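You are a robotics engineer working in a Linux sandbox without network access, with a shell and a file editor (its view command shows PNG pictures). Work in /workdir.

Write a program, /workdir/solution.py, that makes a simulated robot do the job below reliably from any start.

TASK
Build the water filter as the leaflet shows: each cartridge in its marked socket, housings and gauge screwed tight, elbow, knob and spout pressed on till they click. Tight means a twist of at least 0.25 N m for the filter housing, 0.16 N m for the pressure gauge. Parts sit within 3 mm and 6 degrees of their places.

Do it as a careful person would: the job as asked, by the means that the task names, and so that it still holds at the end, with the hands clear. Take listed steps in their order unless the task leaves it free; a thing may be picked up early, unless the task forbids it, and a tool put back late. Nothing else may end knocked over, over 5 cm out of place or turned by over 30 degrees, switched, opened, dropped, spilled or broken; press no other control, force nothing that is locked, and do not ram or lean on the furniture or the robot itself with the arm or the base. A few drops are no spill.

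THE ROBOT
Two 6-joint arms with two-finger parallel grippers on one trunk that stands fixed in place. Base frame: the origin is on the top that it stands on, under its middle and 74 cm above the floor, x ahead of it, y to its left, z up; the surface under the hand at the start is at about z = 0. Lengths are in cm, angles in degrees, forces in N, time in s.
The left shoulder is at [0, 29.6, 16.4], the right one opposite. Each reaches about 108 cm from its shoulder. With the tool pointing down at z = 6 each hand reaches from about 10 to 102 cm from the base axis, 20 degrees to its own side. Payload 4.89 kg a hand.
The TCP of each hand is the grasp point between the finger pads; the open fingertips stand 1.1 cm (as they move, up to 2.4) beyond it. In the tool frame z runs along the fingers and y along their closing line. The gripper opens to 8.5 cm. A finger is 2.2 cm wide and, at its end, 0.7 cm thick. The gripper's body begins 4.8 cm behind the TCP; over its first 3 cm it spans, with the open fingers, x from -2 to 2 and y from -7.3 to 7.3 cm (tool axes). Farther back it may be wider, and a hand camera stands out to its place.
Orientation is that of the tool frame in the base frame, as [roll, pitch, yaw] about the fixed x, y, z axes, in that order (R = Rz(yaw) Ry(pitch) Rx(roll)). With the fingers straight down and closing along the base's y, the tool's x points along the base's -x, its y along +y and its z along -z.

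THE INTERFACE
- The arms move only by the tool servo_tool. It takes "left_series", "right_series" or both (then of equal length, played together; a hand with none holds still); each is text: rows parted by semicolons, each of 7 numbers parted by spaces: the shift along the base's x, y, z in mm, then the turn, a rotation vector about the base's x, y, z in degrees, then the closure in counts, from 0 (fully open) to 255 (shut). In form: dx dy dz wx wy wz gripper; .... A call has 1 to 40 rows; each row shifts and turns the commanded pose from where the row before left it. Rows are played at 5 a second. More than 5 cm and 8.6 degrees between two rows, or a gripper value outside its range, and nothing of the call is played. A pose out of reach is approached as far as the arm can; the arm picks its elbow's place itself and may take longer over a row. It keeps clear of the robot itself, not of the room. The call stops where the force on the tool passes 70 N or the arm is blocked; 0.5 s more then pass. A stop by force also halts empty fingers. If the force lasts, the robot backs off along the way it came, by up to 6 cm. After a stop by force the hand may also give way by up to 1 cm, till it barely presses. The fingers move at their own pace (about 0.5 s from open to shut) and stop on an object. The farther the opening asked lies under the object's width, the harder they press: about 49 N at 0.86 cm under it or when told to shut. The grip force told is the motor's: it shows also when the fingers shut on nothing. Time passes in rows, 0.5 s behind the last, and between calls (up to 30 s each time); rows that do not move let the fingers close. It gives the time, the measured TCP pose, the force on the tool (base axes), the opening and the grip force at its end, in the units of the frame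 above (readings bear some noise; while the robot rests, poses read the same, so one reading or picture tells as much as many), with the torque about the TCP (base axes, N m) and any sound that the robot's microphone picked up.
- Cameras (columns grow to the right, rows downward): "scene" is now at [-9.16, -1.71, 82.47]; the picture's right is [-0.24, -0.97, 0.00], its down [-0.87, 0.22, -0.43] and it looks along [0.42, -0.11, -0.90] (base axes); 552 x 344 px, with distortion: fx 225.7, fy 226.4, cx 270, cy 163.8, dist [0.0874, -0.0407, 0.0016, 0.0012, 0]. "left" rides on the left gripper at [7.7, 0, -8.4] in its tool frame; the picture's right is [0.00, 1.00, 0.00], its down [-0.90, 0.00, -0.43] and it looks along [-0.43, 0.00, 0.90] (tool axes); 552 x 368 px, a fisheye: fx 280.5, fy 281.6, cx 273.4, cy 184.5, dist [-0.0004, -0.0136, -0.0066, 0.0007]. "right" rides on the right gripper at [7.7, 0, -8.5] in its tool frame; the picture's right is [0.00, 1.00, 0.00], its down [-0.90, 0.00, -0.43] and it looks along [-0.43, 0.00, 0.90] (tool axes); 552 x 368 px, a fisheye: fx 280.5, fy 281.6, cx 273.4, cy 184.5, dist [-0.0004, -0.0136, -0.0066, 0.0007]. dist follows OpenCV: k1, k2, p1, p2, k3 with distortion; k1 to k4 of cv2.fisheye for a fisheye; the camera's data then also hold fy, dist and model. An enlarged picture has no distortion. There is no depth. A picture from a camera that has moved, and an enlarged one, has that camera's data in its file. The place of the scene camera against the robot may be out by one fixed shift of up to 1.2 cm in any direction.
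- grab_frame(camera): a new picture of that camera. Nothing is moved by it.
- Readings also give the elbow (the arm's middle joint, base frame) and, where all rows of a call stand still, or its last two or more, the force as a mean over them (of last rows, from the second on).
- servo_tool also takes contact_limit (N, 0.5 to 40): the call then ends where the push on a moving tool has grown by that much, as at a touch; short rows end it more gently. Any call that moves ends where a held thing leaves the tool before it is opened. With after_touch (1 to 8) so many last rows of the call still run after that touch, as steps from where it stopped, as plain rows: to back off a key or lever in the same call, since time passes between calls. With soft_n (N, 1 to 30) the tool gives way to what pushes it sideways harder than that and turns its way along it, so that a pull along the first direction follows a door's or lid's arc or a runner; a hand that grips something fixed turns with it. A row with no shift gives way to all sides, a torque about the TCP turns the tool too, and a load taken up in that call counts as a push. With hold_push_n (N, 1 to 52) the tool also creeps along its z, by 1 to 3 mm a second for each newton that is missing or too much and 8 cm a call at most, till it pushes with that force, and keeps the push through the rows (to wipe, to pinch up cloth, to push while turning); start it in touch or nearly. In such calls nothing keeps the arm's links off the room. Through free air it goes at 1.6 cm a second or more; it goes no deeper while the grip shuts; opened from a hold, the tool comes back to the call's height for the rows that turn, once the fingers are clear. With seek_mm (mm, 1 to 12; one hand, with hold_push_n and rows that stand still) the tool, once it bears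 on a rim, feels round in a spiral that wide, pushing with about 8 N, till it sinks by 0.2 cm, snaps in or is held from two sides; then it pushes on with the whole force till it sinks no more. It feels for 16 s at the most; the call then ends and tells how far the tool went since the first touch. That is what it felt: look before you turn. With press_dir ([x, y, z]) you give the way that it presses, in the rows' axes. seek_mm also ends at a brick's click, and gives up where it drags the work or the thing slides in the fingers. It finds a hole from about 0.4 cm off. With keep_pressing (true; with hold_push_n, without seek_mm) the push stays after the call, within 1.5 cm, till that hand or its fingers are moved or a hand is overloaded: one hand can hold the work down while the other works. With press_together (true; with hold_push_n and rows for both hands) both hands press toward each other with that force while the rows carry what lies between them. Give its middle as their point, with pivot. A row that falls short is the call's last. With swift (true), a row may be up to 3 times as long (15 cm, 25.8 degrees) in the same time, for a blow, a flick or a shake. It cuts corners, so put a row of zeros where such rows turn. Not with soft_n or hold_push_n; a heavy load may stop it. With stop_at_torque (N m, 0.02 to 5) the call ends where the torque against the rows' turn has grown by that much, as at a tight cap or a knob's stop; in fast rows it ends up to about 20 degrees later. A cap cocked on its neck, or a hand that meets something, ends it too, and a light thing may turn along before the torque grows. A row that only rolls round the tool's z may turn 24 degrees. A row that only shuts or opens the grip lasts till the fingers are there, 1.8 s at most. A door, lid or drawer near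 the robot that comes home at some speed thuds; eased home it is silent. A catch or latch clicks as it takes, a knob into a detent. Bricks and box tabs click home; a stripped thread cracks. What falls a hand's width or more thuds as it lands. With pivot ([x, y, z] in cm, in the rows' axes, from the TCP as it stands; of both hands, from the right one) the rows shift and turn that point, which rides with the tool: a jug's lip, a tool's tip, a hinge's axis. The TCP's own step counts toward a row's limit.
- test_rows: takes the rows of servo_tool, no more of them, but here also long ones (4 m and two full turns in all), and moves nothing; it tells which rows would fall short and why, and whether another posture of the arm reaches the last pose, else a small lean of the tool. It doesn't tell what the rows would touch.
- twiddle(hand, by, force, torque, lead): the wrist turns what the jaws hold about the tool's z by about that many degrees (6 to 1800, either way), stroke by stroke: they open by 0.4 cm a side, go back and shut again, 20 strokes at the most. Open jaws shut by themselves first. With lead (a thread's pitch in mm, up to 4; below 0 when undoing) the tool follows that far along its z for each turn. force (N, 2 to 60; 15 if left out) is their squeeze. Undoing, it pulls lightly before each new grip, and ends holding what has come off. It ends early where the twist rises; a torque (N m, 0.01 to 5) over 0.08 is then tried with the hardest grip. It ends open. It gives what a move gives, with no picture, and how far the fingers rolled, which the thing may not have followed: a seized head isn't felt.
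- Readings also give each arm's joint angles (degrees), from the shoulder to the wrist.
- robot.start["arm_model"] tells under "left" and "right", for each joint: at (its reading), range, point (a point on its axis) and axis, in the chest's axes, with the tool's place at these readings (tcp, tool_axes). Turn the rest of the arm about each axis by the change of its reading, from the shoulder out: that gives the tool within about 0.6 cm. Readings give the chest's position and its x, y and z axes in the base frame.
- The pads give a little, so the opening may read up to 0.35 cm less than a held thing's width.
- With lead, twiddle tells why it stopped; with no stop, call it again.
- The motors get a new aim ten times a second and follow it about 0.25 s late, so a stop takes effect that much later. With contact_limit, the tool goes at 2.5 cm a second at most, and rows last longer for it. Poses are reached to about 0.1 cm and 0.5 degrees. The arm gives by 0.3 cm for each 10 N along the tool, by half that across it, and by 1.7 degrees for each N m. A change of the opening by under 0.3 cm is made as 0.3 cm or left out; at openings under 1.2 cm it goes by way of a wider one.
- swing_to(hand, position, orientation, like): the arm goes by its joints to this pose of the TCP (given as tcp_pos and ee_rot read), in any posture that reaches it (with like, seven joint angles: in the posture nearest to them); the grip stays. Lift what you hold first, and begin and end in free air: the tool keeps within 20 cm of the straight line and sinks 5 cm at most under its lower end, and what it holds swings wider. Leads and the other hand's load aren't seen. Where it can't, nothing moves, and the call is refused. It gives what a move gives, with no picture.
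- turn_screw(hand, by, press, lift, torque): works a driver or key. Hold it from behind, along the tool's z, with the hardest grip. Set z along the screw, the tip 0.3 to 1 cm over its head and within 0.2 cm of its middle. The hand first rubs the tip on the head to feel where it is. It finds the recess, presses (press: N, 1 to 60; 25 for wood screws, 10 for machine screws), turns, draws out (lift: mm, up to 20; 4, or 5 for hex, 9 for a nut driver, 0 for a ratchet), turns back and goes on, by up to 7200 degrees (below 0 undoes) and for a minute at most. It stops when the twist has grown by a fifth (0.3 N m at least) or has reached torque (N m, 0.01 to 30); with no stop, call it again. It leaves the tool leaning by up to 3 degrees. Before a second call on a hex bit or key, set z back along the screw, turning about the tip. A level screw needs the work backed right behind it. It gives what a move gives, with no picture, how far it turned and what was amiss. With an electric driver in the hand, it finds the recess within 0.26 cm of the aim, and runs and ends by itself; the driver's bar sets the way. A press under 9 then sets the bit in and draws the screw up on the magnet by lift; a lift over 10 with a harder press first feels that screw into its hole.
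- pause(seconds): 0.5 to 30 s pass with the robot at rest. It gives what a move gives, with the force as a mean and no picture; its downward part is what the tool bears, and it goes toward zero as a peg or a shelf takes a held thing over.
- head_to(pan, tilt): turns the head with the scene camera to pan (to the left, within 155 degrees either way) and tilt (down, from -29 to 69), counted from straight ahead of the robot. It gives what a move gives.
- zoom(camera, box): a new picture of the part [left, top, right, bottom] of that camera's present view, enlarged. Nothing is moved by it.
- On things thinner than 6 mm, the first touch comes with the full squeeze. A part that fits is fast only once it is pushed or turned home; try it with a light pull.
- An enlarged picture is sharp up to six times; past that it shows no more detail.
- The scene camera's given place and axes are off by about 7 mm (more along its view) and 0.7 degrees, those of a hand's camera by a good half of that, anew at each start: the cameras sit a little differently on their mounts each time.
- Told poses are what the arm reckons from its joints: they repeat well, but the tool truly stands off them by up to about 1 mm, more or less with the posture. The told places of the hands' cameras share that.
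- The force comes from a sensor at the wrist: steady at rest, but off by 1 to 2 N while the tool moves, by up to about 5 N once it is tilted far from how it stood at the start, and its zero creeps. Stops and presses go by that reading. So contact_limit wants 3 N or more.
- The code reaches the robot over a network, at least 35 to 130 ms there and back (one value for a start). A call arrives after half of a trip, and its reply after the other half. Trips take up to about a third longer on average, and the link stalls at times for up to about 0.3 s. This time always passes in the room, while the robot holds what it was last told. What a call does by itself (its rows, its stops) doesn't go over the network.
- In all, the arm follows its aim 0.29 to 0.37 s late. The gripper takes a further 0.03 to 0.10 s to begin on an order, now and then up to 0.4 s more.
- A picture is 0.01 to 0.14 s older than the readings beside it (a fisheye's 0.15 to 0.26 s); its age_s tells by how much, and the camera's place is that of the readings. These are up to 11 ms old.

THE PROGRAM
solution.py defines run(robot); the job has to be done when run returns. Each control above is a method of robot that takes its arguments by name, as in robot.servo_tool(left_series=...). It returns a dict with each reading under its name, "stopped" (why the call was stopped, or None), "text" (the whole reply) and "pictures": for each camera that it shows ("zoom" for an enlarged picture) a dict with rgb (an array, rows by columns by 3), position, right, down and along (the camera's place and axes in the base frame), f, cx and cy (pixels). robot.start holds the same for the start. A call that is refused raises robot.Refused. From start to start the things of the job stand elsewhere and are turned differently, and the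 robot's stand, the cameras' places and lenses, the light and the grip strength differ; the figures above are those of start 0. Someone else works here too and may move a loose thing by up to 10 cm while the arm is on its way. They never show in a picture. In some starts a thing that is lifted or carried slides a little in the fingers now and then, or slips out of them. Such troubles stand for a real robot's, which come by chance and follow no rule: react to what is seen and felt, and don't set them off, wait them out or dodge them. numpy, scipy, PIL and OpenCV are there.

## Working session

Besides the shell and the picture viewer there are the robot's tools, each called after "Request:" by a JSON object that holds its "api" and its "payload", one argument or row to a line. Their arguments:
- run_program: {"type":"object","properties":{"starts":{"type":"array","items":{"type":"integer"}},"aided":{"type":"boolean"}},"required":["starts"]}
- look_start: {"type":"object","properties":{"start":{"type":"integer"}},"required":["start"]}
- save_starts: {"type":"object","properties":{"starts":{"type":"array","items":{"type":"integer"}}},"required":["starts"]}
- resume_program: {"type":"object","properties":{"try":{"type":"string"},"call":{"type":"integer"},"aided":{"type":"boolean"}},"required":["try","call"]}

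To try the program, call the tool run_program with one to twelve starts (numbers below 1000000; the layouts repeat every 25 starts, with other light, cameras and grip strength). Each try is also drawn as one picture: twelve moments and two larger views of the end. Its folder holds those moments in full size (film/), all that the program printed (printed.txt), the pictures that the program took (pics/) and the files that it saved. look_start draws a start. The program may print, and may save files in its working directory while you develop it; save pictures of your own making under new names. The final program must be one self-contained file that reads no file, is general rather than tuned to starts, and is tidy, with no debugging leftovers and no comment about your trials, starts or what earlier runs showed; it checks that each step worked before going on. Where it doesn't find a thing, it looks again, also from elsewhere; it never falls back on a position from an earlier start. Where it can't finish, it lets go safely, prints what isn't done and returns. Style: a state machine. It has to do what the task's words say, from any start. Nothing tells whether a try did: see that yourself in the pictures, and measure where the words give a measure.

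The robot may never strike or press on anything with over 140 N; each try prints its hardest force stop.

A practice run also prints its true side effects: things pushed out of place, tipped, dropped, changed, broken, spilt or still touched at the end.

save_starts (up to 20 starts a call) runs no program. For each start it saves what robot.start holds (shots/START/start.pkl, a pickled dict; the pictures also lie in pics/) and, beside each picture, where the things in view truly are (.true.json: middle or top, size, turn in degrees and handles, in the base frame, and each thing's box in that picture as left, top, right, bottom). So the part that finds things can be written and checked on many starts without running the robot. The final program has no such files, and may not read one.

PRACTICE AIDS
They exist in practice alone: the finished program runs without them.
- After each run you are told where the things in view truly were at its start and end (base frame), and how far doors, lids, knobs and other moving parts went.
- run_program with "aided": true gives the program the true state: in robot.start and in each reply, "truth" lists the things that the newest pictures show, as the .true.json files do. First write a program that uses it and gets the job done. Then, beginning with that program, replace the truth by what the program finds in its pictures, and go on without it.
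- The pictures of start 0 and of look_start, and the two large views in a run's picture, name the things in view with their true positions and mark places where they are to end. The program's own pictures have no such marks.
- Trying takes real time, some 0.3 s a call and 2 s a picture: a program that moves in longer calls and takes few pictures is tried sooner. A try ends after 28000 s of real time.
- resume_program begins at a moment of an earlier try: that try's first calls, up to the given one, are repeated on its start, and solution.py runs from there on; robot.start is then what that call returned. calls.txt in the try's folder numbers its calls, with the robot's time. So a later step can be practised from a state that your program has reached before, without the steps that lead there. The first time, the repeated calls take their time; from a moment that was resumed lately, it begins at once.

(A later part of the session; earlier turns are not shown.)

```bash
cd /workdir; cat src/i_job.py
```

```text
# ----------------------------------------------------------------------------
# The job: a state machine. Each state does its part, checks it and gives the next state.
# ----------------------------------------------------------------------------
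DOWN = [0, 0, -1]
TRIES = 8  # setbacks within one step before the robot gives up


class Job:
    def __init__(self, robot):
        self.rig = Rig(robot)
        self.eyes = Eyes(self.rig)
        self.planner = Planner(self.rig)
        self.steps = list(STEPS)
        self.setbacks = 0
        self.fast = False  # whether the part of this step was felt or heard to be fast
        self.part = self.hand = self.grip = self.watcher = None
        self.side_views = []
        self.shifted = []  # the things that were to be put out of the way
        self.unloaded = np.zeros(3)

    def run(self):
        state = self.check_shoulders
        while state:
            try:
                state = state()
            except (Setback, self.rig.robot.Refused) as trouble:
                print("setback:", trouble)
                self.setbacks += 1
                state = self.recover if self.setbacks < TRIES else self.give_up

    @property
    def step(self):
        return self.steps[0]

    def loose(self, kind):
        return [thing for thing in self.rig.standing(self.eyes.mounted) if thing.kind == kind]

    # --- getting to know the table ---
    def check_shoulders(self):
        self.rig.floor = UNSEEN_FLOOR
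        for hand in HANDS:
            self.eyes.check_shoulder(hand)
        return self.survey

    def survey(self):
        rig, eyes = self.rig, self.eyes
        views = eyes.overview(all_round(24) if self.setbacks else -EZ)
        tall, rig.things = [thing for thing in rig.things if thing.doubt], []
        found = eyes.discover("base", views, TABLE, 1, 0.1)
        eyes.discover("leaflet", views, BACK, 1, 0.0)
        rig.things += tall
        if not found:
            raise Setback("the base isn't to be seen")
        base, rig.floor = found[0][1], TRAVEL_FLOOR + 1
        for hand in HANDS:
            if eyes.calibrate(hand, base, views) < GLIMPSED:
                raise Setback(f"the {hand} camera doesn't make out the base")
        for thing in filter(rig.cramps, tall):
            views += eyes.look(thing.centre, 24, 30, all_round(36), skip=[thing])
        eyes.base, rig.things, rig.floor = base, [base], TRAVEL_FLOOR
        found = eyes.discover("leaflet", views, BACK, 1, 0.0)
        for kind, count in eyes.missing().items():
            found += eyes.discover(kind, views, TABLE, count, 0.1)
        for score, thing in found:
            if score < 0.5 and thing.kind not in FURNITURE and not eyes.examine(thing):
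                eyes.forget(thing)
        return self.next_step

    def search(self):
        """Looks for all that isn't accounted for: round where it was, then all over the table."""
        eyes = self.eyes
        for views, spots in eyes.sweeps():
            eyes.take_stock(views)
            for kind, count in eyes.missing().items():
                if kind in FURNITURE:
                    eyes.discover(kind, views, spots, count, 0.4)
                else:
                    eyes.discover(kind, views, spots, count, 0.2, eyes.examine, tumbled=True)
            if not eyes.missing():
                break
        eyes.lost.clear()
        if not self.loose(self.step.kind):
            print(f"no {self.step.kind} is to be found")
            return self.give_up
        return self.next_step

    # --- fetching a part ---
    def next_step(self):
        rig, eyes = self.rig, self.eyes
        self.part, self.fast = None, False
        if not self.steps:
            return self.finish
        if self.setbacks >= TRIES:
            return self.give_up
        if eyes.lost or not self.loose(self.step.kind):
            return self.search
        for thing in filter(rig.cramps, rig.standing([*eyes.mounted, *self.shifted])):
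            if thing.kind in TALL and self.planner.pick(thing):
                self.part = thing
                self.shifted.append(thing)
                return self.locate
        self.part = min(self.loose(self.step.kind), key=lambda thing: norm(thing.centre - eyes.base.centre))
        return self.locate

    def locate(self):
        self.side_views = self.eyes.examine(self.part)
        if not self.side_views:
            raise Setback(f"the {self.part.kind} isn't where it was")
        return self.pick

    def pick(self):
        rig, part = self.rig, self.part
        choice = self.planner.pick(part, self.step if part.kind == self.step.kind else None, self.eyes.base)
        if not choice:
            return self.make_room
        self.hand, self.grip, part.T, leads_on = choice
        self.planner.tried[self.hand, self.grip] += 1
        hand, away = self.hand, -(part.T @ self.grip.T)[:3, 2]
        rig.jaws(hand, self.grip.opening)
        rig.approach(hand, part.T @ self.grip.T, away)
        rig.feel(hand, shifted(part.T @ self.grip.T, 5 * away))
        view = self.eyes.cameras[hand].view(part.centre, 2 * part.shape.reach + 4)
        if self.eyes.follow(part, [view], 0.4) < LIKELY or self.eyes.follow(part, self.side_views + [view], 0.3) < LIKELY:
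            raise Setback(f"the {part.kind} isn't where it was")
        self.grasp(hand, self.grip)
        rig.hold(hand, part, self.grip)
        if rig.feel(hand, shifted(rig.tool(hand), 2 * EZ), 0.4, 7):
            self.let_go()
            raise Setback(f"the {part.kind} is stuck")
        rig.withdraw(hand, unit(away + EZ))
        return self.onward() if leads_on else self.set_aside

    def make_room(self):
        """Turns to the loose part that is nearest to one that can't be taken, to get it out of the way."""
        rig, part = self.rig, self.part
        others = [thing for thing in rig.standing([part, *self.eyes.mounted, *self.shifted]) if thing.kind not in FURNITURE]
        for thing in sorted(others, key=lambda thing: thing.distance(part.centre[None])[0]):
            if (thing.kind == part.kind or thing.distance(part.centre[None])[0] < 12) and self.planner.pick(thing):
                self.part = thing
                self.shifted.append(thing)
                return self.locate
        raise Setback(f"neither hand can take the {part.kind}")

    def onward(self):
        return self.carry if self.grip.way == "top" and self.mount_plan()[0] < np.inf else self.pass_over

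    def grasp(self, hand, grip):
        """Feels its way in to the part from close by, and shuts on it."""
        rig, goal = self.rig, self.part.T @ grip.T
        inward, self.unloaded = goal[:3, 2], rig.force(hand)
        deeper = 0.3 * (self.part.kind == "gasket")  # down to what it lies on
        touched = rig.line(hand, shifted(goal, -3.5 * inward), 0.5)["stopped"] or rig.feel(hand, shifted(goal, -inward), 0.4, 4)
        touched = touched or rig.feel(hand, shifted(goal, deeper * inward), 0.1, 3.5)
        if touched:
            rig.ease(hand, self.unloaded)
        if (goal - rig.tool(hand))[:3, 3] @ inward > 0.3:
            raise Setback(f"the {hand} hand met something on its way to the {self.part.kind}")
        rig.jaws(hand, grip.squeeze)
        if not rig.holds(hand, grip):
            raise Setback(f"the {hand} hand has no proper hold on the {self.part.kind}")

    def mount_plan(self):
        in_hand = self.rig.load[self.hand][1]
        return self.planner.mount(self.hand, self.part, inv(in_hand), self.grip.opening, self.step, self.eyes.base)

    def pass_over(self):
        rig, eyes, part = self.rig, self.eyes, self.part
        giver, taker = self.hand, OTHER[self.hand]
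        taken, place = self.planner.meeting(giver, self.grip, self.step, eyes.base)
        rig.make_way(giver, rig.arms[giver].solve(place @ inv(rig.load[giver][1])))
        rig.travel(giver, place @ inv(rig.load[giver][1]))
        rig.jaws(taker, taken.opening)
        rig.travel(taker, part.T @ taken.T @ pose(-STANDOFF * EZ))
        for spread, back in ((0.8, 4.5), (0.3, 3.5)):
            views = [camera.view(part.centre, 2 * part.shape.reach + 4) for camera in eyes.cameras.values()]
            eyes.weigh_up(giver, views, spread)
            rig.line(taker, part.T @ taken.T @ pose(-back * EZ), 1.0)
        self.grasp(taker, taken)
        rig.load[giver] = None
        rig.hold(taker, part, taken)
        rig.jaws(giver, self.grip.opening)
        self.hand, self.grip = taker, taken
        rig.line(giver, rig.tool(giver) @ pose(-STANDOFF * EZ), 1.0)
        return self.carry

    def set_aside(self):
        """Puts the part down on open table, to be taken afresh."""
        rig, hand, part = self.rig, self.hand, self.part
        place = self.planner.resting_place(hand, self.grip.opening)
        goal = place @ inv(rig.load[hand][1])
        rig.approach(hand, shifted(goal, 0.5 * EZ), EZ)
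        self.unloaded = rig.force(hand)
        if not rig.feel(hand, shifted(goal, 1.5 * EZ)):
            rig.feel(hand, shifted(goal, -1.5 * EZ), 0.2, 3.5)
        self.let_go()
        part.T = rested(part.kind, part.T, [])
        rig.withdraw(hand, -rig.tool(hand)[:3, 2], 4.0)
        self.setbacks += part.kind == self.step.kind
        return self.next_step

    # --- mounting it ---
    def over_seat(self, height):
        """The tool's pose at which the held part stands straight over its seat, with its foot at a height."""
        seat = self.step.seat(self.eyes.base, height)
        if self.part.shape.round:
            seat[:3, :3] = rot_between(self.part.T[:3, 2], EZ) @ self.part.T[:3, :3]
        return seat @ inv(self.rig.load[self.hand][1])

    def carry(self):
        rig, eyes, hand, step = self.rig, self.eyes, self.hand, self.step
        cost, spin = self.mount_plan()
        if cost == np.inf:
            raise Setback(f"the {hand} hand can't bring the {self.part.kind} to its seat")
        low = step.seat(eyes.base, step.rim + 1) @ spin @ inv(rig.load[hand][1])
        rig.approach(hand, low, EZ)
        self.watch([rig.joints(hand), rig.arms[hand].solve(low)])
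        return self.aim

    def watch(self, others):
        """Brings the free hand's camera to where it sees the seat from the side, clear of the working arm's postures."""
        eyes, step = self.eyes, self.step
        own_side = yaw_of(self.rig.tool(self.hand)[:3, 0]) + 180
        wanted = [sight_line(own_side + turn, 55) for turn in (70, -70, 110, -110)]
        port = step.seat(eyes.base, step.rim + 0.5)[:3, 3]
        self.watcher = eyes.station(port, 24, wanted, (OTHER[self.hand],), skip=[eyes.base, *self.under()], others=others)

    def under(self):
        """The parts that are already in the seat of this step."""
        seat = self.step.seat(self.eyes.base, 0)[:2, 3]
        return [thing for thing in self.eyes.mounted if norm(thing.T[:2, 3] - seat) < 1]

    def seat_views(self):
        seat = self.step.seat(self.eyes.base, self.step.home)[:3, 3]
        size = max(22, 2 * norm(self.part.centre - seat) + 12)
        cameras = [self.eyes.cameras[self.hand]] + [self.watcher] * bool(self.watcher)
        return [camera.view((seat + self.part.centre) / 2, size) for camera in cameras]

    def sight(self, spread):
        """Measures how the held part stands to the base."""
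        views = self.seat_views()
        if self.eyes.anchor(views, spread) < GLIMPSED:
            raise Setback("the base isn't where it was")
        self.eyes.weigh_up(self.hand, [view.closer(self.part) for view in views], spread)

    def aim(self):
        rig, hand = self.rig, self.hand
        self.sight(0.9)
        rig.line(hand, self.over_seat(self.part.T[2, 3]), 1.0)
        for _ in range(4):
            goal = self.over_seat(self.step.rim + 1)
            if rig.feel(hand, goal):
                raise Setback(f"the {self.part.kind} met something above its seat")
            rig.settle(hand, goal)
            self.sight(0.3)
            shift, turn = difference(self.part.T, self.over_seat(self.part.T[2, 3]) @ rig.load[hand][1])
            if norm(shift) < 0.2 and norm(turn) < 3:
                rig.settle(hand, self.over_seat(self.step.rim + 0.6))
                return self.insert
        raise Setback(f"the {self.part.kind} won't stay over its seat")

    def push(self, newtons, count=6, **options):
        return self.rig.stand(self.hand, count, hold_push_n=newtons, press_dir=DOWN, **options)

    def let_go(self):
        rig = self.rig
        rig.ease(self.hand, self.unloaded)
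        rig.load[self.hand] = None
        rig.jaws(self.hand, max(self.grip.width + 1.0, 1.6))

    def insert(self):
        rig, hand, step = self.rig, self.hand, self.step
        self.unloaded, rig.clicked = rig.force(hand), False
        rig.feel(hand, self.over_seat(step.home - 0.2), 0.12, 3.5)
        for options in ({}, {}, {"seek_mm": 5}) if step.fastening != "strip down" else ():
            self.push(9, **options)
            if self.part.T[2, 3] < step.entered:
                break
        if self.part.T[2, 3] > step.entered:
            raise Setback(f"the {self.part.kind} doesn't go into its seat")
        if step.fastening == "screw":
            self.start_thread()
        elif step.fastening != "strip down":
            for newtons in (22, 35, 50)[:3 if step.kind == "spout" else 2]:
                if not rig.clicked:
                    self.push(newtons)
        self.let_go()
        self.eyes.mounted.append(self.part)
        self.fast = step.fastening == "click" and rig.clicked
        self.clear_of_part()
        return self.inspect if self.fast else self.fastening()

    def fastening(self):
        return {"strip down": self.strip_down, "screw": self.screw}.get(self.step.fastening, self.press)

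    def start_thread(self):
        """Gives the part its first turn in the grip that brought it."""
        rig, hand = self.rig, self.hand
        poses = np.array([turned(rig.tool(hand), -5 * k * EZ, self.part.T[:3, 3]) for k in range(1, 19)])
        Q = rig.arms[hand].solve(poses)
        rig.make_way(hand, Q, stay=True)
        good = (rig.room(hand, Q, self.grip.opening, None, [self.part]) > 0.4) & (np.abs(Q[:, 5] - rig.joints(hand)[5]) < 120)
        if good[0]:
            rig.play(hand, list(poses[:int(np.cumprod(good).sum())]), hold_push_n=9, press_dir=DOWN)

    def stand_over(self, point, gap):
        """The hand, its poses all round and their costs for working on the part with the fingertips round a point."""
        point = point + fingertip(gap) * EZ
        self.hand, poses, costs = self.planner.upright(point, gap, (self.hand, OTHER[self.hand]), [self.part, self.eyes.base])
        return poses, costs + np.abs(self.rig.arms[self.hand].solve(poses)[:, 5] - self.rig.joints(self.hand)[5]) / 10

    def come_down(self, goal, gap, above):
        """Brings the empty hand, at an opening, to a little above a pose."""
        rig, hand = self.rig, self.hand
        rig.jaws(hand, gap)
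        rig.travel(hand, shifted(goal, above * EZ))
        rig.settle(hand, shifted(goal, above * EZ))
        self.unloaded = rig.force(hand)

    def clear_of_part(self):
        """Draws the open hand straight back, till its fingers are above the part."""
        rig, hand = self.rig, self.hand
        top = apply(self.part.T, self.part.shape.skin)[:, 2].max()
        away = -rig.tool(hand)[:3, 2]
        rig.line(hand, shifted(rig.tool(hand), max(top + 4.5 - rig.tool(hand)[2, 3], 0) / away[2] * away), 1.0)

    def strip_down(self):
        """Strips the gasket down its collar with the fingertips, from two sides, as firmly as it takes."""
        rig = self.rig
        poses, costs = self.stand_over(self.step.top(self.eyes.base), 5.3)
        first = int(np.argmin(np.nan_to_num(costs + np.roll(costs, -6), nan=np.inf)))
        for goal in (poses[first], poses[(first + 6) % 24]):
            for gap in (5.1, 5.45):
                self.come_down(goal, gap, 2.2)
                rig.feel(self.hand, shifted(goal, -0.4 * EZ), 0.2, 8)
                for newtons in (20, 35, 50):
                    if rig.tool(self.hand)[2, 3] > goal[2, 3] + 0.1:
                        self.push(newtons)
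                if self.lift_off(goal) < 0.2:
                    break
            else:
                raise Setback("the gasket doesn't go down its collar")
        self.fast = True
        return self.inspect

    def lift_off(self, goal):
        """Takes the fingertips off the part. Gives how far above a pose they stood."""
        rig, hand = self.rig, self.hand
        high = rig.tool(hand)[2, 3] - goal[2, 3]
        rig.ease(hand, self.unloaded)
        rig.line(hand, shifted(goal, (max(high, 0) + 2.5) * EZ), 1.0)
        return high

    def touch_top(self):
        """Sets the shut fingertips on the part in its seat. Gives the pose they have there once it is home."""
        rig, step = self.rig, self.step
        poses, costs = self.stand_over(step.top(self.eyes.base), 0.0)
        goal = poses[np.nanargmin(costs)]
        self.come_down(goal, 0.0, step.rim - step.home + 0.8)
        rig.feel(self.hand, shifted(goal, -0.8 * EZ), 0.2, 4)
        if not -0.5 < rig.tool(self.hand)[2, 3] - goal[2, 3] < step.entered - step.home + 0.15:
            self.lift_off(goal)
            self.eyes.forget(self.part)
            raise Setback(f"the {step.kind} isn't in its seat")
        return goal

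    def press(self):
        """Presses the part home with the shut fingertips."""
        rig, step = self.rig, self.step
        goal = self.touch_top()
        self.push(50 if norm((goal - step.seat(self.eyes.base, 0))[:2, 3]) < 1 else 20, 8)
        for _ in range(2 * (step.fastening == "click" and step.kind != "spout")):
            if not rig.clicked:
                self.push(52, 12)
        if self.lift_off(goal) > 0.25 or (step.fastening == "click" and not rig.clicked):
            raise Setback(f"the {self.part.kind} doesn't go home")
        return self.tick_off

    def screw(self):
        """Turns the part stroke by stroke in a light grip, which slips before the thread can strip, till it is tight."""
        rig, step = self.rig, self.step
        width, height, depth = HOLDS[step.kind]["top"]
        poses, costs = self.stand_over(step.seat(self.eyes.base, step.home + height - depth + 0.2)[:3, 3], width + 1.0)
        hand, rolls = self.hand, self.rig.arms[self.hand].solve(poses)[:, 5]
        runs = [np.cumprod([np.isfinite(costs[k - j]) and abs(rolls[k - j] - rolls[k]) < 170 for j in range(11)]).sum()
                for k in range(24)]
        first = int(np.argmax(runs - np.nan_to_num(costs) / 1000))
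        start, stroke = poses[first], 15 * (runs[first] - 1)
        if stroke < 30:
            raise Setback(f"there is no room to turn the {step.kind}")
        rig.make_way(hand, rig.arms[hand].solve(poses[first - np.arange(runs[first])]))
        self.come_down(start, width + 1.0, 4.0)
        if rig.feel(hand, start, 0.4):
            raise Setback(f"the {hand} hand met something on its way to the {step.kind}")
        free = rig.torque(hand)[2]
        for _ in range(int(2200 / stroke)):
            rig.jaws(hand, width - 0.3)
            T = rig.aims[hand]
            turn = [turned(shifted(T, -0.1 * k / stroke * EZ), -k * EZ) for k in np.arange(7.5, stroke + 1, 7.5)]
            if rig.play(hand, turn, stop_at_torque=0.8 * step.tight)["stopped"]:
                self.fast = self.tighten(free, turn[-1])
            else:  # a hand that is off the part's axis is dragged round it
                orbit = (rot(-stroke * EZ) - np.eye(3))[:2, :2]
                off = np.linalg.solve(orbit, (rig.tool(hand) - T)[:2, 3]) * min(stroke / 150, 1) ** 2
                start, rig.aims[hand] = shifted(start, -np.append(off, 0).clip(-0.1, 0.1)), turn[-1]
            rig.play(hand, [width + 1.0] + ([] if self.fast else between(rig.aims[hand], start, int(stroke / 22) + 1)))
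            if self.fast:
                self.clear_of_part()
                return self.inspect
            rig.settle(hand, start)
        raise Setback(f"the {step.kind} doesn't come tight")

    def tighten(self, free, limit):
        """Creeps on in a firmer grip till the twist is well over what is asked. Tells whether it got there."""
        rig, hand = self.rig, self.hand
        rig.jaws(hand, HOLDS[self.step.kind]["top"][0] - 0.6)
        twists = [0.0]
        while len(twists) < 20 and difference(rig.tool(hand), limit)[1][2] < 8:
            rig.play(hand, [turned(rig.aims[hand], -1.2 * EZ)])
            twists.append(rig.torque(hand)[2] - free)
            if min(twists[-2:]) > 1.4 * self.step.tight:
                return True
        return False

    def inspect(self):
        """Makes sure that the part is in its seat and, if it is to be fast by now, all the way down."""
        step, part = self.step, self.part
        part.T = step.seat(self.eyes.base, step.home)
        high = self.see_gasket() if step.kind == "gasket" else self.lift_off(self.touch_top())
        if not self.fast:
            return self.fastening()
        if high > 0.3:
            self.fast = False
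            raise Setback(f"the {part.kind} isn't all the way down")
        return self.tick_off

    def see_gasket(self):
        """Looks from one side after another till the gasket shows round its collar. Gives how high it stands."""
        eyes, part = self.eyes, self.part
        self.rig.withdraw(self.hand, EZ)
        for wanted in (all_round(36), *[sight_line(side, 36) for side in (0, 120, 240)]):
            views = eyes.look(part.centre, 24, 24, wanted, (self.hand, OTHER[self.hand]), skip=[eyes.base, part])
            if views and eyes.anchor(views, 0.5) > GLIMPSED:
                score, shift = eyes.seating(part, [views[0].closer(part)])
                if score > GLIMPSED and norm(shift[:2]) < 0.6:
                    return shift[2]
        eyes.forget(part)
        raise Setback("the gasket isn't round its collar")

    def tick_off(self):
        self.part.T = self.step.seat(self.eyes.base, self.step.home)
        self.rig.withdraw(self.hand, EZ)
        self.steps.pop(0)
        self.planner.tried.clear()
        self.setbacks = 0
        return self.next_step

    # --- when something has gone wrong ---
    def free(self, hand):
        """Gets a hand out into free air; it lets go of a part that is stuck."""
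        rig = self.rig
        if rig.load[hand] and not rig.holds(hand, self.grip):
            rig.load[hand] = None
        if rig.room(hand, rig.joints(hand), floor=rig.floor, margin=-100)[0] > TRAVEL_ROOM:
            return
        if rig.load[hand] and rig.feel(hand, shifted(rig.tool(hand), 2 * EZ), 0.3, 8):
            self.let_go()
        if not rig.load[hand]:
            rig.jaws(hand, rig.gap(hand) + 1.0)
            rig.withdraw(hand, -rig.tool(hand)[:3, 2])
        rig.withdraw(hand, EZ)

    def recover(self):
        """Frees the hands, looks how things stand and takes up the step again from there."""
        rig, eyes, part = self.rig, self.eyes, self.part
        for hand in sorted(HANDS, key=lambda hand: bool(rig.load[hand])):
            self.free(hand)
        held = any(rig.load.values())
        at_seat = eyes.base and part in rig.things and norm((part.T - self.step.seat(eyes.base, 0))[:2, 3]) < 1
        if part in rig.things and not held and not at_seat:
            eyes.forget(part)
        if rig.bumped or (part and part.kind in TALL and part not in rig.things):
            for hand in (hand for hand in HANDS if not rig.load[hand]):
                eyes.check_shoulder(hand)
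            rig.bumped = False
        if not eyes.base:
            return self.survey
        if (held or at_seat) and not eyes.refind_base():
            raise Setback("the base isn't to be seen")
        if held:
            return self.onward() if part.kind == self.step.kind and self.setbacks % 3 else self.set_aside
        if not at_seat:
            return self.next_step
        eyes.mounted = [thing for thing in eyes.mounted if thing is not part]
        if self.setbacks % 3 == 0 and not self.fast and part.kind != "gasket":  # it is taken out and put in afresh
            return self.locate
        eyes.mounted.append(part)
        return self.inspect

    def give_up(self):
        """Puts down what is held, clears the hands away and tells what is left undone."""
        for action in (*[functools.partial(self.free, hand) for hand in HANDS], self.set_aside, self.finish):
            try:
                if action != self.set_aside or any(self.rig.load.values()):
                    action()
            except (Setback, self.rig.robot.Refused) as trouble:
                print("setback:", trouble)
        print("not done:", ", ".join(step.kind for step in self.steps) or "parking the arms")
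        return None

    def finish(self):
        """Parks the arms."""
        for hand in sorted(HANDS, key=lambda hand: self.rig.joints(hand)[0]):
            for park in self.rig.parks(hand):
                with contextlib.suppress(NoWay):
                    self.rig.travel(hand, park, polite=True)
                    break
        return None


def run(robot):
    Job(robot).run()
```

```bash
cd /workdir; cat src/g_grips.py src/b_z_parts.py
```

```text
# ----------------------------------------------------------------------------
# The steps of the leaflet, the ways to hold each part, and the choice among them
# ----------------------------------------------------------------------------
class Step:
    """A part, its place on the base, the heights of its foot there and how it is made fast.

    From the rim on it may meet the base; below entered it is in its seat; at home it is all the way down."""

    def __init__(self, kind, spot, rim, entered, home, fastening, yaw=0.0, tight=None):
        self.kind, self.spot, self.rim, self.entered, self.home = kind, spot, rim, entered, home
        self.fastening, self.yaw, self.tight = fastening, yaw, tight

    def seat(self, base, height):
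        return base.T @ twist([*self.spot, height, 0, 0, self.yaw])

    def top(self, base):
        """The part's highest point when it is home."""
        x, z = TOPS[self.kind]
        return apply(self.seat(base, self.home), [x, 0, z])


STEPS = [
    *[Step("gasket", collar, 4.5, 4.7, 3.0, "strip down") for collar in COLLARS],
    *[Step(kind, collar, 4.5, 4.15, 3.0, "press") for kind, collar in zip(CARTRIDGES, COLLARS)],
    *[Step("housing", collar, 4.5, 4.42, 3.47, "screw", tight=0.25) for collar in COLLARS],
    Step("strainer", PORT_IN, 4.5, 4.2, 3.0, "press"),
    Step("elbow", PORT_IN, 5.6, 5.5, 4.5, "click", yaw=180.0),
    Step("gauge", PORT_BAR, 4.65, 4.45, 3.6, "screw", tight=0.16),
    Step("knob", PORT_TAP, 5.0, 4.95, 3.8, "click"),
    Step("spout", PORT_OUT, 5.3, 5.2, 3.9, "click"),
]

# For each way of coming at a part: its width there, the height of the hold on it, and how far the fingertips pass that.
HOLDS = {
    "gasket": {"top": (0.67, 0.25, 0.2)},
    **{kind: {"top": (3.6, 9.0, 1.5), "side": (3.5, 4.5, 1.2)} for kind in CARTRIDGES},
    "housing": {"top": (5.74, 9.2, 0.9), "side": (5.5, 4.5, 1.3), "foot": (5.9, 0.7, 1.3)},
    "strainer": {"top": (1.2, 2.2, 0.5), "side": (1.2, 0.0, 0.3), "ends": (2.6, 1.3, 0.3)},
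    "elbow": {"top": (2.0, 2.1, 0.6), "side": (2.0, -0.1, 0.45), "foot": (2.0, 0.5, 0.5), "ends": (3.0, 1.5, 0.45),
              "arm": (1.5, 2.1, 0.4), "span": (3.62, 2.1, 0.3)},
    "gauge": {"top": (3.8, 2.0, 0.7), "side": (3.8, 1.3, 1.2), "foot": (3.8, 1.6, 0.6)},
    "knob": {"top": (2.8, 2.0, 0.8), "side": (2.8, 1.4, 0.8), "foot": (2.8, 1.7, 0.5)},
    "spout": {"top": (0.86, 4.6, 0.85), "side": (1.8, 1.2, 0.5), "neck": (0.86, 5.4, 0.3)},
}
OFF_AXIS = {("gasket", "top"): (0, 2.6), ("elbow", "top"): (0.4, 0), ("elbow", "arm"): (2.2, 0), ("elbow", "span"): (0.81, 0)}
WAYS = {"top": [(-EZ, EY)], "foot": [(EZ, EX)],  # the fingers' direction and their closing line
        **dict.fromkeys(("side", "neck", "span"), [(EY, EX), (-EY, EX)]),
        **dict.fromkeys(("ends", "arm"), [(EY, EZ), (-EY, EZ)])}
LEANS = (0, 12, -12, 22, -22, 32, -32, 45, -45)  # about the closing line
SKEWS = (0, 25, -25)  # about the upright; the shutting fingers turn a lying part square to themselves
HANDOVER_COST, ASIDE_COST = 40.0, 400.0
TIP_SLACK = 0.2  # so much short of a hold the fingertips may come down on the table
STANDOFF = 8.0  # how far back each hand stands before and after a handover


class Grip:
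    """A way to hold a part: T is the tool's pose in the part's frame."""

    def __init__(self, T, width, way, lean, skew):
        pinch = width < 0.7  # the limp gasket is pinched by its wall
        self.T, self.width, self.way, self.skew = T, width, way, skew
        self.cost = lean * lean / 25 + 100 * (pinch and lean != 0) + 60 * (way in ("neck", "span")) + 8 * abs(skew)
        self.opening = 1.6 if pinch else width + 1.6 + abs(skew) / 20
        self.squeeze = width - 0.32 if pinch else max(width - 1.0, 0.0)

    def points(self, gap):
        """The hand's balls in the part's frame, here and on its straight way in."""
        balls = hand_balls(round(gap, 1))
        spots = [apply(self.T, balls[:, :3] - back * EZ) for back in (0, 1, 2, 4)]
        return np.vstack(spots), np.tile(balls[:, 3], len(spots))


@functools.lru_cache(maxsize=None)
def grips(kind):
    """The ways to hold a kind of part in which the hand doesn't run into it, the plainest first."""
    found = []
    for way, (width, height, depth) in HOLDS[kind].items():
        point = np.array([*OFF_AXIS.get((kind, way), (0, 0)), height])
        skews = (0,) if SHAPES[kind].round or way in ("top", "foot") else SKEWS
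        for (fingers, closing), sign, lean, skew in itertools.product(WAYS[way], (1, -1), LEANS, skews):
            closing = rot(skew * fingers) @ closing
            R = rot(lean * closing)
            z, tip = R @ fingers, point + depth * R @ fingers
            corner = kind == "gasket" and lean != 0  # only the pads' lower corners get down to it
            if corner:
                tip = point + depth * fingers + 0.22 / np.tan(np.radians(lean)) * EX - 1.1 * np.sign(lean) * R[:, 0]
            grip = Grip(frame(tip - fingertip(width) * z, z, sign * closing), 0.5 if corner else width, way, lean, skew)
            spots, radii = grip.points(grip.opening)
            if abs(lean) < 40 if kind == "gasket" else (SHAPES[kind].distance(spots) > radii - 0.1).all():
                found.append(grip)
    return sorted(found, key=lambda grip: grip.cost)


def hands_fit(given, taken):
    """Whether one hand can take a part by one grip while the other holds it by another, and the other can then leave."""
    for still, moving in ((given, taken), (taken, given)):
        spots, radii = moving.points(moving.opening)
        if (hand_shape(round(still.width, 1)).distance(apply(inv(still.T), spots)) < radii + 0.1).any():
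            return False
    return angle_between(given.T[:3, 2], taken.T[:3, 2]) > 60


def spins(shape):
    """The turns about its axis that leave a part the same."""
    return np.array([twist([0, 0, 0, 0, 0, yaw]) for yaw in range(0, 360, 15 if shape.round else 360)])


class Planner:
    def __init__(self, rig):
        self.rig = rig
        self.tried = collections.Counter()  # how often each hand has tried each grip in this step

    def costs(self, hand, poses, away, gap, skip=()):
        """How awkward each pose of the hand is, with the straight way out of it; inf where it can't be."""
        rig, arm = self.rig, self.rig.arms[hand]
        Q = arm.solve(poses)
        cost = np.maximum(np.abs(Q[:, 5]) - 120, 0) / 3 + np.abs(Q[:, 4] - 90) / 10 + np.abs(Q[:, 2] - 100) / 6
        cost, away = np.nan_to_num(cost, nan=np.inf), np.broadcast_to(away, (len(poses), 3))
        for distance, least, ample in ((0.5, 0.25, 1.2), (0, 0, 0), (4, 0.3, 1.5), (10, 0.5, 2.5)):
            live = np.flatnonzero(np.isfinite(cost))
            there = arm.solve(moved(poses[live], distance * away[live]))
            room = rig.room(hand, there, gap, None, skip, -TIP_SLACK, other=rig.parks(OTHER[hand])[-1])
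            cost[live] += np.where(room > least, 30 * np.maximum(ample - room.clip(0), 0), np.inf)
        return cost

    def mount(self, hand, thing, T, gap, step, base):
        """The cost of mounting a part that the hand holds at T in the part's frame, and the best spin for it."""
        turns = spins(thing.shape)
        height = (step.rim if step.fastening == "strip down" else step.home) + 0.4
        cost = self.costs(hand, step.seat(base, height) @ turns @ T, EZ, gap, [thing])
        if step.fastening == "screw":
            cost = cost + np.minimum(np.roll(cost, 3), 200) / 2
        return cost.min(), turns[cost.argmin()]

    def pick(self, thing, step=None, base=None):
        """The hand, the grip and the part's pose to take it by, and whether that leads on to the step's seat."""
        @functools.lru_cache(maxsize=None)
        def mounting(hand, grip):
            return self.mount(hand, thing, grip.T, grip.opening, step, base)[0] if grip.way == "top" else np.inf

        def onward(hand, grip):
            cost = min(mounting(hand, grip), ASIDE_COST)
            for taken in grips(thing.kind):
                if HANDOVER_COST + taken.cost < cost and taken.way == "top" and hands_fit(grip, taken):
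                    cost = min(cost, HANDOVER_COST + taken.cost + mounting(OTHER[hand], taken))
            return cost

        best, choice = np.inf, None
        level = thing.shape.round and thing.T[2, 2] ** 2 < 0.5
        parts = (frame(thing.T[:3, 3], thing.T[:3, 2], EZ) if level else thing.T) @ spins(thing.shape)
        for grip, hand in itertools.product(grips(thing.kind), HANDS):
            poses = parts @ grip.T
            slant = np.degrees(np.arccos(np.clip(-poses[:, 2, 2], -1, 1)))
            cost = grip.cost + slant / 2 + 150 * np.abs(poses[:, 2, 1]) + self.rig.short_of(hand, thing.T) / 8
            cost += 10 * self.tried[hand, grip] ** 2
            rest = 0.0 if step and not grip.skew else ASIDE_COST
            live = np.flatnonzero((slant < 50) & (cost + rest < best))
            if len(live):
                cost = cost[live] + self.costs(hand, poses[live], -poses[live, :3, 2], grip.opening, [thing])
                if cost.min() + rest < best:
                    rest = rest or onward(hand, grip)
                    if cost.min() + rest < best:
                        best, choice = cost.min() + rest, (hand, grip, parts[live[cost.argmin()]], rest < ASIDE_COST)
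        return choice

    def open_spots(self, near, skip):
        """Spots in the middle of the table, how far the next thing is from each, and how far they are from a point."""
        spots = np.mgrid[16:53:4, -40:41:4, 1:2].reshape(3, -1).T.astype(float)
        free = np.min([thing.distance(spots) for thing in (STAND, *self.rig.standing(skip))], 0)
        return spots - EZ, free, np.linalg.norm((spots - near)[:, :2], axis=1)

    def meeting(self, giver, given, step, base):
        """The other hand's grip and the part's pose for a handover: low over open table, both hands leaning down."""
        rig, taker = self.rig, OTHER[giver]
        thing, in_hand = rig.load[giver]
        options = [(taken.cost + self.mount(taker, thing, taken.T, taken.opening, step, base)[0], k, taken)
                   for k, taken in enumerate(grips(thing.kind)) if taken.way == "top" and hands_fit(given, taken)]
        spots, free, far = self.open_spots(np.array([32.0, 0, 0]), [thing])
        spot_costs = far / 3 + 2 * np.maximum(12 - free, 0) + 2 * np.maximum(14 - base.distance(spots), 0)
        for cost, _, taken in sorted(options):
            if cost == np.inf:
                break
            u, v = given.T[:3, 2], taken.T[:3, 2]
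            local = frame(thing.shape.centre, unit(u + v) if norm(u + v) > 0.3 else given.T[:3, 1], u - v)
            toward = 90 if giver == "right" else -90
            ways = list(itertools.product((18, 23, 30), range(-60, 61, 20), (0, -20, 20)))
            turns = np.array([frame(z * EZ, -EZ, heading(toward + yaw)) @ twist([0, 0, 0, tip, 0, 0]) for z, yaw, tip in ways])
            parts = moved(turns @ inv(local), spots[:, None]).reshape(-1, 4, 4)
            mine, theirs = rig.arms[giver].solve(parts @ inv(in_hand)), rig.arms[taker].solve(parts @ taken.T)
            costs = (spot_costs[:, None] + np.abs(ways) @ [1.5, 0.1, 0.3]).ravel()
            costs += 2 * rig.random.random(len(costs))
            for Q in (mine, theirs):
                costs += np.maximum(np.abs(Q[:, 5]) - 150, 0) + np.maximum(np.abs(Q[:, 4] - 90) - 50, 0)
            order = np.argsort(costs)[:np.isfinite(costs).sum()]
            for batch in np.array_split(order, len(order) // 100 + 1)[:40]:
                for (hand, held), back in itertools.product(((giver, inv(in_hand)), (taker, taken.T)), (0, STANDOFF)):
                    Q = rig.arms[hand].solve(parts[batch] @ held @ pose(-back * EZ))
                    room = rig.room(hand, Q, floor=rig.floor, other=rig.parks(OTHER[hand])[-1])
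                    batch, Q = batch[room > TRAVEL_ROOM + 0.5], Q[room > TRAVEL_ROOM + 0.5]
                    if len(batch):
                        batch = batch[rig.arm_margin(hand, Q, (theirs if hand == giver else mine)[batch]) > 1.0]
                if len(batch):
                    return taken, parts[batch[0]]
        raise Setback(f"the hands can't meet to pass on the {thing.kind}")

    def resting_place(self, hand, gap):
        """A pose for the held part on open table, out of the shoulders' way; if it can be, one in which it rests."""
        rig = self.rig
        thing, in_hand = rig.load[hand]
        spots, free, far = self.open_spots(np.array([34.0, 0, 0]), [thing])
        roots = np.min([np.linalg.norm((spots - arm.root * arm.mirror)[:, :2], axis=1) for arm in rig.arms.values()], 0)
        costs = far / 2 + 6 * np.maximum(thing.shape.reach + 5 - free, 0) + 1000 * ((roots < 26) | (free < thing.shape.reach))
        best = np.argsort(costs)[:30]
        as_held = turned(thing.T, rotvec(rot_between(rig.tool(hand)[:3, 2], -EZ)))
        for T in (rested(thing.kind, as_held, []), as_held):
            turns = np.array([on_origin(thing.shape, rot(yaw * EZ) @ T[:3, :3]) for yaw in range(0, 360, 45)])
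            parts = moved(turns, spots[best, None]).reshape(-1, 4, 4)
            total = np.repeat(costs[best], 8) + self.costs(hand, moved(parts, 0.2 * EZ) @ inv(in_hand), EZ, gap, [thing])
            if total.min() < 1000:
                return parts[total.argmin()]
        raise Setback(f"there is no place to put down the {thing.kind}")

    def upright(self, point, gap, hands, skip):
        """A hand and its costs for standing straight over a point at each of 24 yaws."""
        poses = np.array([pose(point, rot(yaw * EZ) @ FLIP) for yaw in range(0, 360, 15)])
        for hand in hands:
            costs = self.costs(hand, poses, EZ, gap, skip)
            if costs.min() < np.inf:
                return hand, poses, costs
        raise Setback("neither hand can stand over the part")


# ----------------------------------------------------------------------------
# The kit: every part has its origin at its foot, z along its axis, x to its side arm
# ----------------------------------------------------------------------------
PLATE = 3.0
COLLARS = [(-8.4, 2.8), (0.0, 2.8), (8.4, 2.8)]
PORT_IN, PORT_BAR, PORT_TAP, PORT_OUT = (-10.8, -4.4), (-4.2, -4.4), (4.2, -4.4), (10.8, -4.4)


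def turned_part(profile, material):
    return Shape().lathe([0, 0, 0], EZ, profile, material)


def base_shape():
    shape = Shape().box([0, 0, 1.45], [13.47, 6.97, 1.45], "white")
    shape.mark([-2.87, -1.0, PLATE], 0.53, "black").mark([5.55, -1.0, PLATE], 0.53, "green")
    for collar in COLLARS:
        shape.lathe([*collar, 0], EZ, [(2.34, PLATE), (2.34, 4.38), (2.26, 4.5), (2.05, 4.5), (2.05, 3.0),
                                       (0.5, 3.0), (0.5, 4.1), (0.4, 4.2), (0, 4.2)], "grey")
    shape.lathe([*PORT_IN, 0], EZ, [(1.1, PLATE), (1.1, 4.5), (0.82, 4.5), (0.66, 4.3, "hole"), (0.66, 3), (0, 3)], "grey")
    shape.lathe([*PORT_BAR, 0], EZ, [(0.5, 3.5), (0.5, 4.55), (0.4, 4.65), (0, 4.65)], "brass")
    shape.lathe([*PORT_TAP, 0], EZ, [(1.3, PLATE), (1.3, 3.7), (1.1, 3.9), (0.4, 3.9, "brass"), (0.4, 5), (0, 5)], "chrome")
    return shape.lathe([*PORT_OUT, 0], EZ, [(1.2, PLATE), (1.2, 3.7), (1, 3.9), (0.5, 3.9), (0.5, 5.3), (0, 5.3)], "chrome")


def cartridge_shape(body, caps):
    return turned_part([(0, 2, "hole"), (0.62, 2), (0.62, 0.15, caps), (0.78, 0), (1.8, 0), (1.8, 0.7), (1.75, 0.7, body),
                        (1.75, 9.3, caps), (1.8, 9.3), (1.8, 9.87), (1.67, 10), (0.78, 10), (0.62, 9.85, "hole"), (0.62, 8), (0, 8)], caps)


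def elbow_shape():
    shape = turned_part([(0, 1.2), (0.62, 1.2), (0.62, 0), (1.0, 0), (1.0, 0.22, "blue"), (1.0, 0.38, "white"),
                         (1.0, 2.7), (0.7, 3.0), (0, 3.0)], "white")
    return shape.lathe([0, 0, 2.1], EX, [(0.75, 0.6), (0.75, 2.3), (0.52, 2.3, "blue"), (0.52, 2.62), (0, 2.62)], "white")


def spout_shape():
    shape = turned_part([(0, 0), (0.9, 0), (0.9, 3.1), (0.43, 3.5)], "chrome")
    bend = [(2.25 - 2.25 * np.cos(a), 0, 7.2 + 2.25 * np.sin(a)) for a in np.radians(np.arange(0, 181, 22.5))]
    shape.tube([(0, 0, 3.5), *bend, (4.5, 0, 6.1)], 0.43, "chrome")
    return shape.lathe([4.5, 0, 0], EZ, [(0, 5.6), (0.5, 5.6), (0.5, 6.1), (0.43, 6.1)], "chrome")


def rest_shape():
    shape = Shape().box([0, 0, 0.25], [12.0, 3.4, 0.25], "wood")
    return shape.box([0, 1.35, 1.0], [12.0, 0.5, 0.5], "wood").box([0, -1.35, 1.0], [12.0, 0.5, 0.5], "wood")


def board_shape():
    shape = Shape().box([0, 0, 0.5], [14.0, 3.2, 0.5], "wood")
    for x, radius in ((-5.5, 0.5), (0, 0.4), (5.5, 0.35), (11, 0.45)):
        shape.lathe([x, 0, 1], EZ, [(radius, 0), (radius, 1.3), (0, 1.3)], "wood")
    return shape.lathe([-11, 0, 1], EZ, [(1.1, 0), (1.1, 1.3), (0.7, 1.3, "hole"), (0.7, 0), (0, 0)], "wood")


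def leaflet_shape():
    return Shape().box([0, 0, 0.15], [21, 9.6, 0.15], "white").box([0, -2.1, 13.4], [21, 0.1, 15], "paper", -30)


def stand_shape():
    """The foot of the robot's camera pole."""
    shape = Shape().box([-2.2, 0, 10.2], [9.8, 2.8, 1.4], "black")
    return shape.lathe([0, 0, 0], EZ, [(5.3, 0), (5.3, 5), (4.6, 5), (4.6, 7), (3, 7), (3, 10)], "black")


SHAPES = {kind: shape.finish() for kind, shape in {
    "base": base_shape(),
    "gasket": turned_part([(2.45, 0), (2.95, 0), (2.95, 0.5), (2.45, 0.5), (2.45, 0)], "red"),
    "sediment": cartridge_shape("white", "white"),
    "carbon": cartridge_shape("black", "slate"),
    "mineral": cartridge_shape("green", "white"),
    "housing": turned_part([(0, 9.9), (2.45, 9.9), (2.45, 8.2, "clear"), (2.45, 1.4, "blue"), (2.45, 0), (2.95, 0),
                            (2.95, 1.4), (2.75, 1.4, "clear"), (2.75, 8.2, "blue"), (2.87, 8.2), (2.87, 10.05),
                            (2.42, 10.55), (0, 10.7)], "blue"),
    "strainer": turned_part([(0, 0), (0.6, 0), (0.6, 0.25, "grey"), (0.6, 2.3, "white"), (0.6, 2.5), (0.5, 2.6), (0, 2.6)], "white"),
    "elbow": elbow_shape(),
    "gauge": turned_part([(0, 0), (0.88, 0), (0.88, 0.92, "chrome"), (1.65, 0.92), (1.9, 1.2), (1.9, 2.8), (1.72, 3.0, "white"),
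                          (0, 3.0)], "brass"),
    "knob": turned_part([(0, 0), (1.18, 0), (1.18, 1.5), (1.4, 1.5), (1.4, 2.5), (1.1, 2.8), (0, 2.8)], "blue"),
    "spout": spout_shape(),
    "rest": rest_shape(),
    "board": board_shape(),
    "leaflet": leaflet_shape(),
    "stand": stand_shape(),
}.items()}


class Thing:
    """Something on the table or in a hand, at pose T."""

    def __init__(self, kind, T):
        self.kind, self.T, self.shape = kind, T, SHAPES[kind]
        self.doubt = 0.0  # how far from there it may be

    @property
    def centre(self):
        return apply(self.T, self.shape.centre)

    def distance(self, points):
        return self.shape.distance(apply(inv(self.T), points))


TOPS = {"gasket": (0, 0.5), "sediment": (0, 10), "carbon": (0, 10), "mineral": (0, 10), "housing": (0, 10.7),
        "strainer": (0, 2.6), "elbow": (0, 3.0), "gauge": (0, 3.0), "knob": (0, 2.8), "spout": (2.25, 9.88)}  # x and z
CARTRIDGES = ("sediment", "carbon", "mineral")
FLATS = {"base": PLATE, "board": 1.0, "rest": 1.5}  # things that others may rest on, and how high
UPRIGHT, LYING, UPTURNED = np.eye(3), rot([90, 0, 0]), rot([180, 0, 0])
RESTS = {kind: [UPRIGHT, LYING, UPTURNED] for kind in SHAPES}  # the ways a thing can rest, the usual ones first
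RESTS.update(gasket=[UPRIGHT], elbow=[rot([-90, 0, 0]) @ rot([0, 0, 6.5]), LYING @ rot([0, 0, -6.5]), UPRIGHT, UPTURNED],
             gauge=[UPRIGHT, rot([50, 0, 0]), LYING, UPTURNED], knob=[UPRIGHT, rot([82, 0, 0]), LYING, UPTURNED],
             spout=[rot([94.3, 0, 0]) @ rot([0, 0, -3]), rot([-94.3, 0, 0]) @ rot([0, 0, 3])])
USUAL_RESTS = {"housing": 2}
FACING = {"leaflet": range(-120, -59, 4)}  # the leaflet stands behind the work and faces the robot
```

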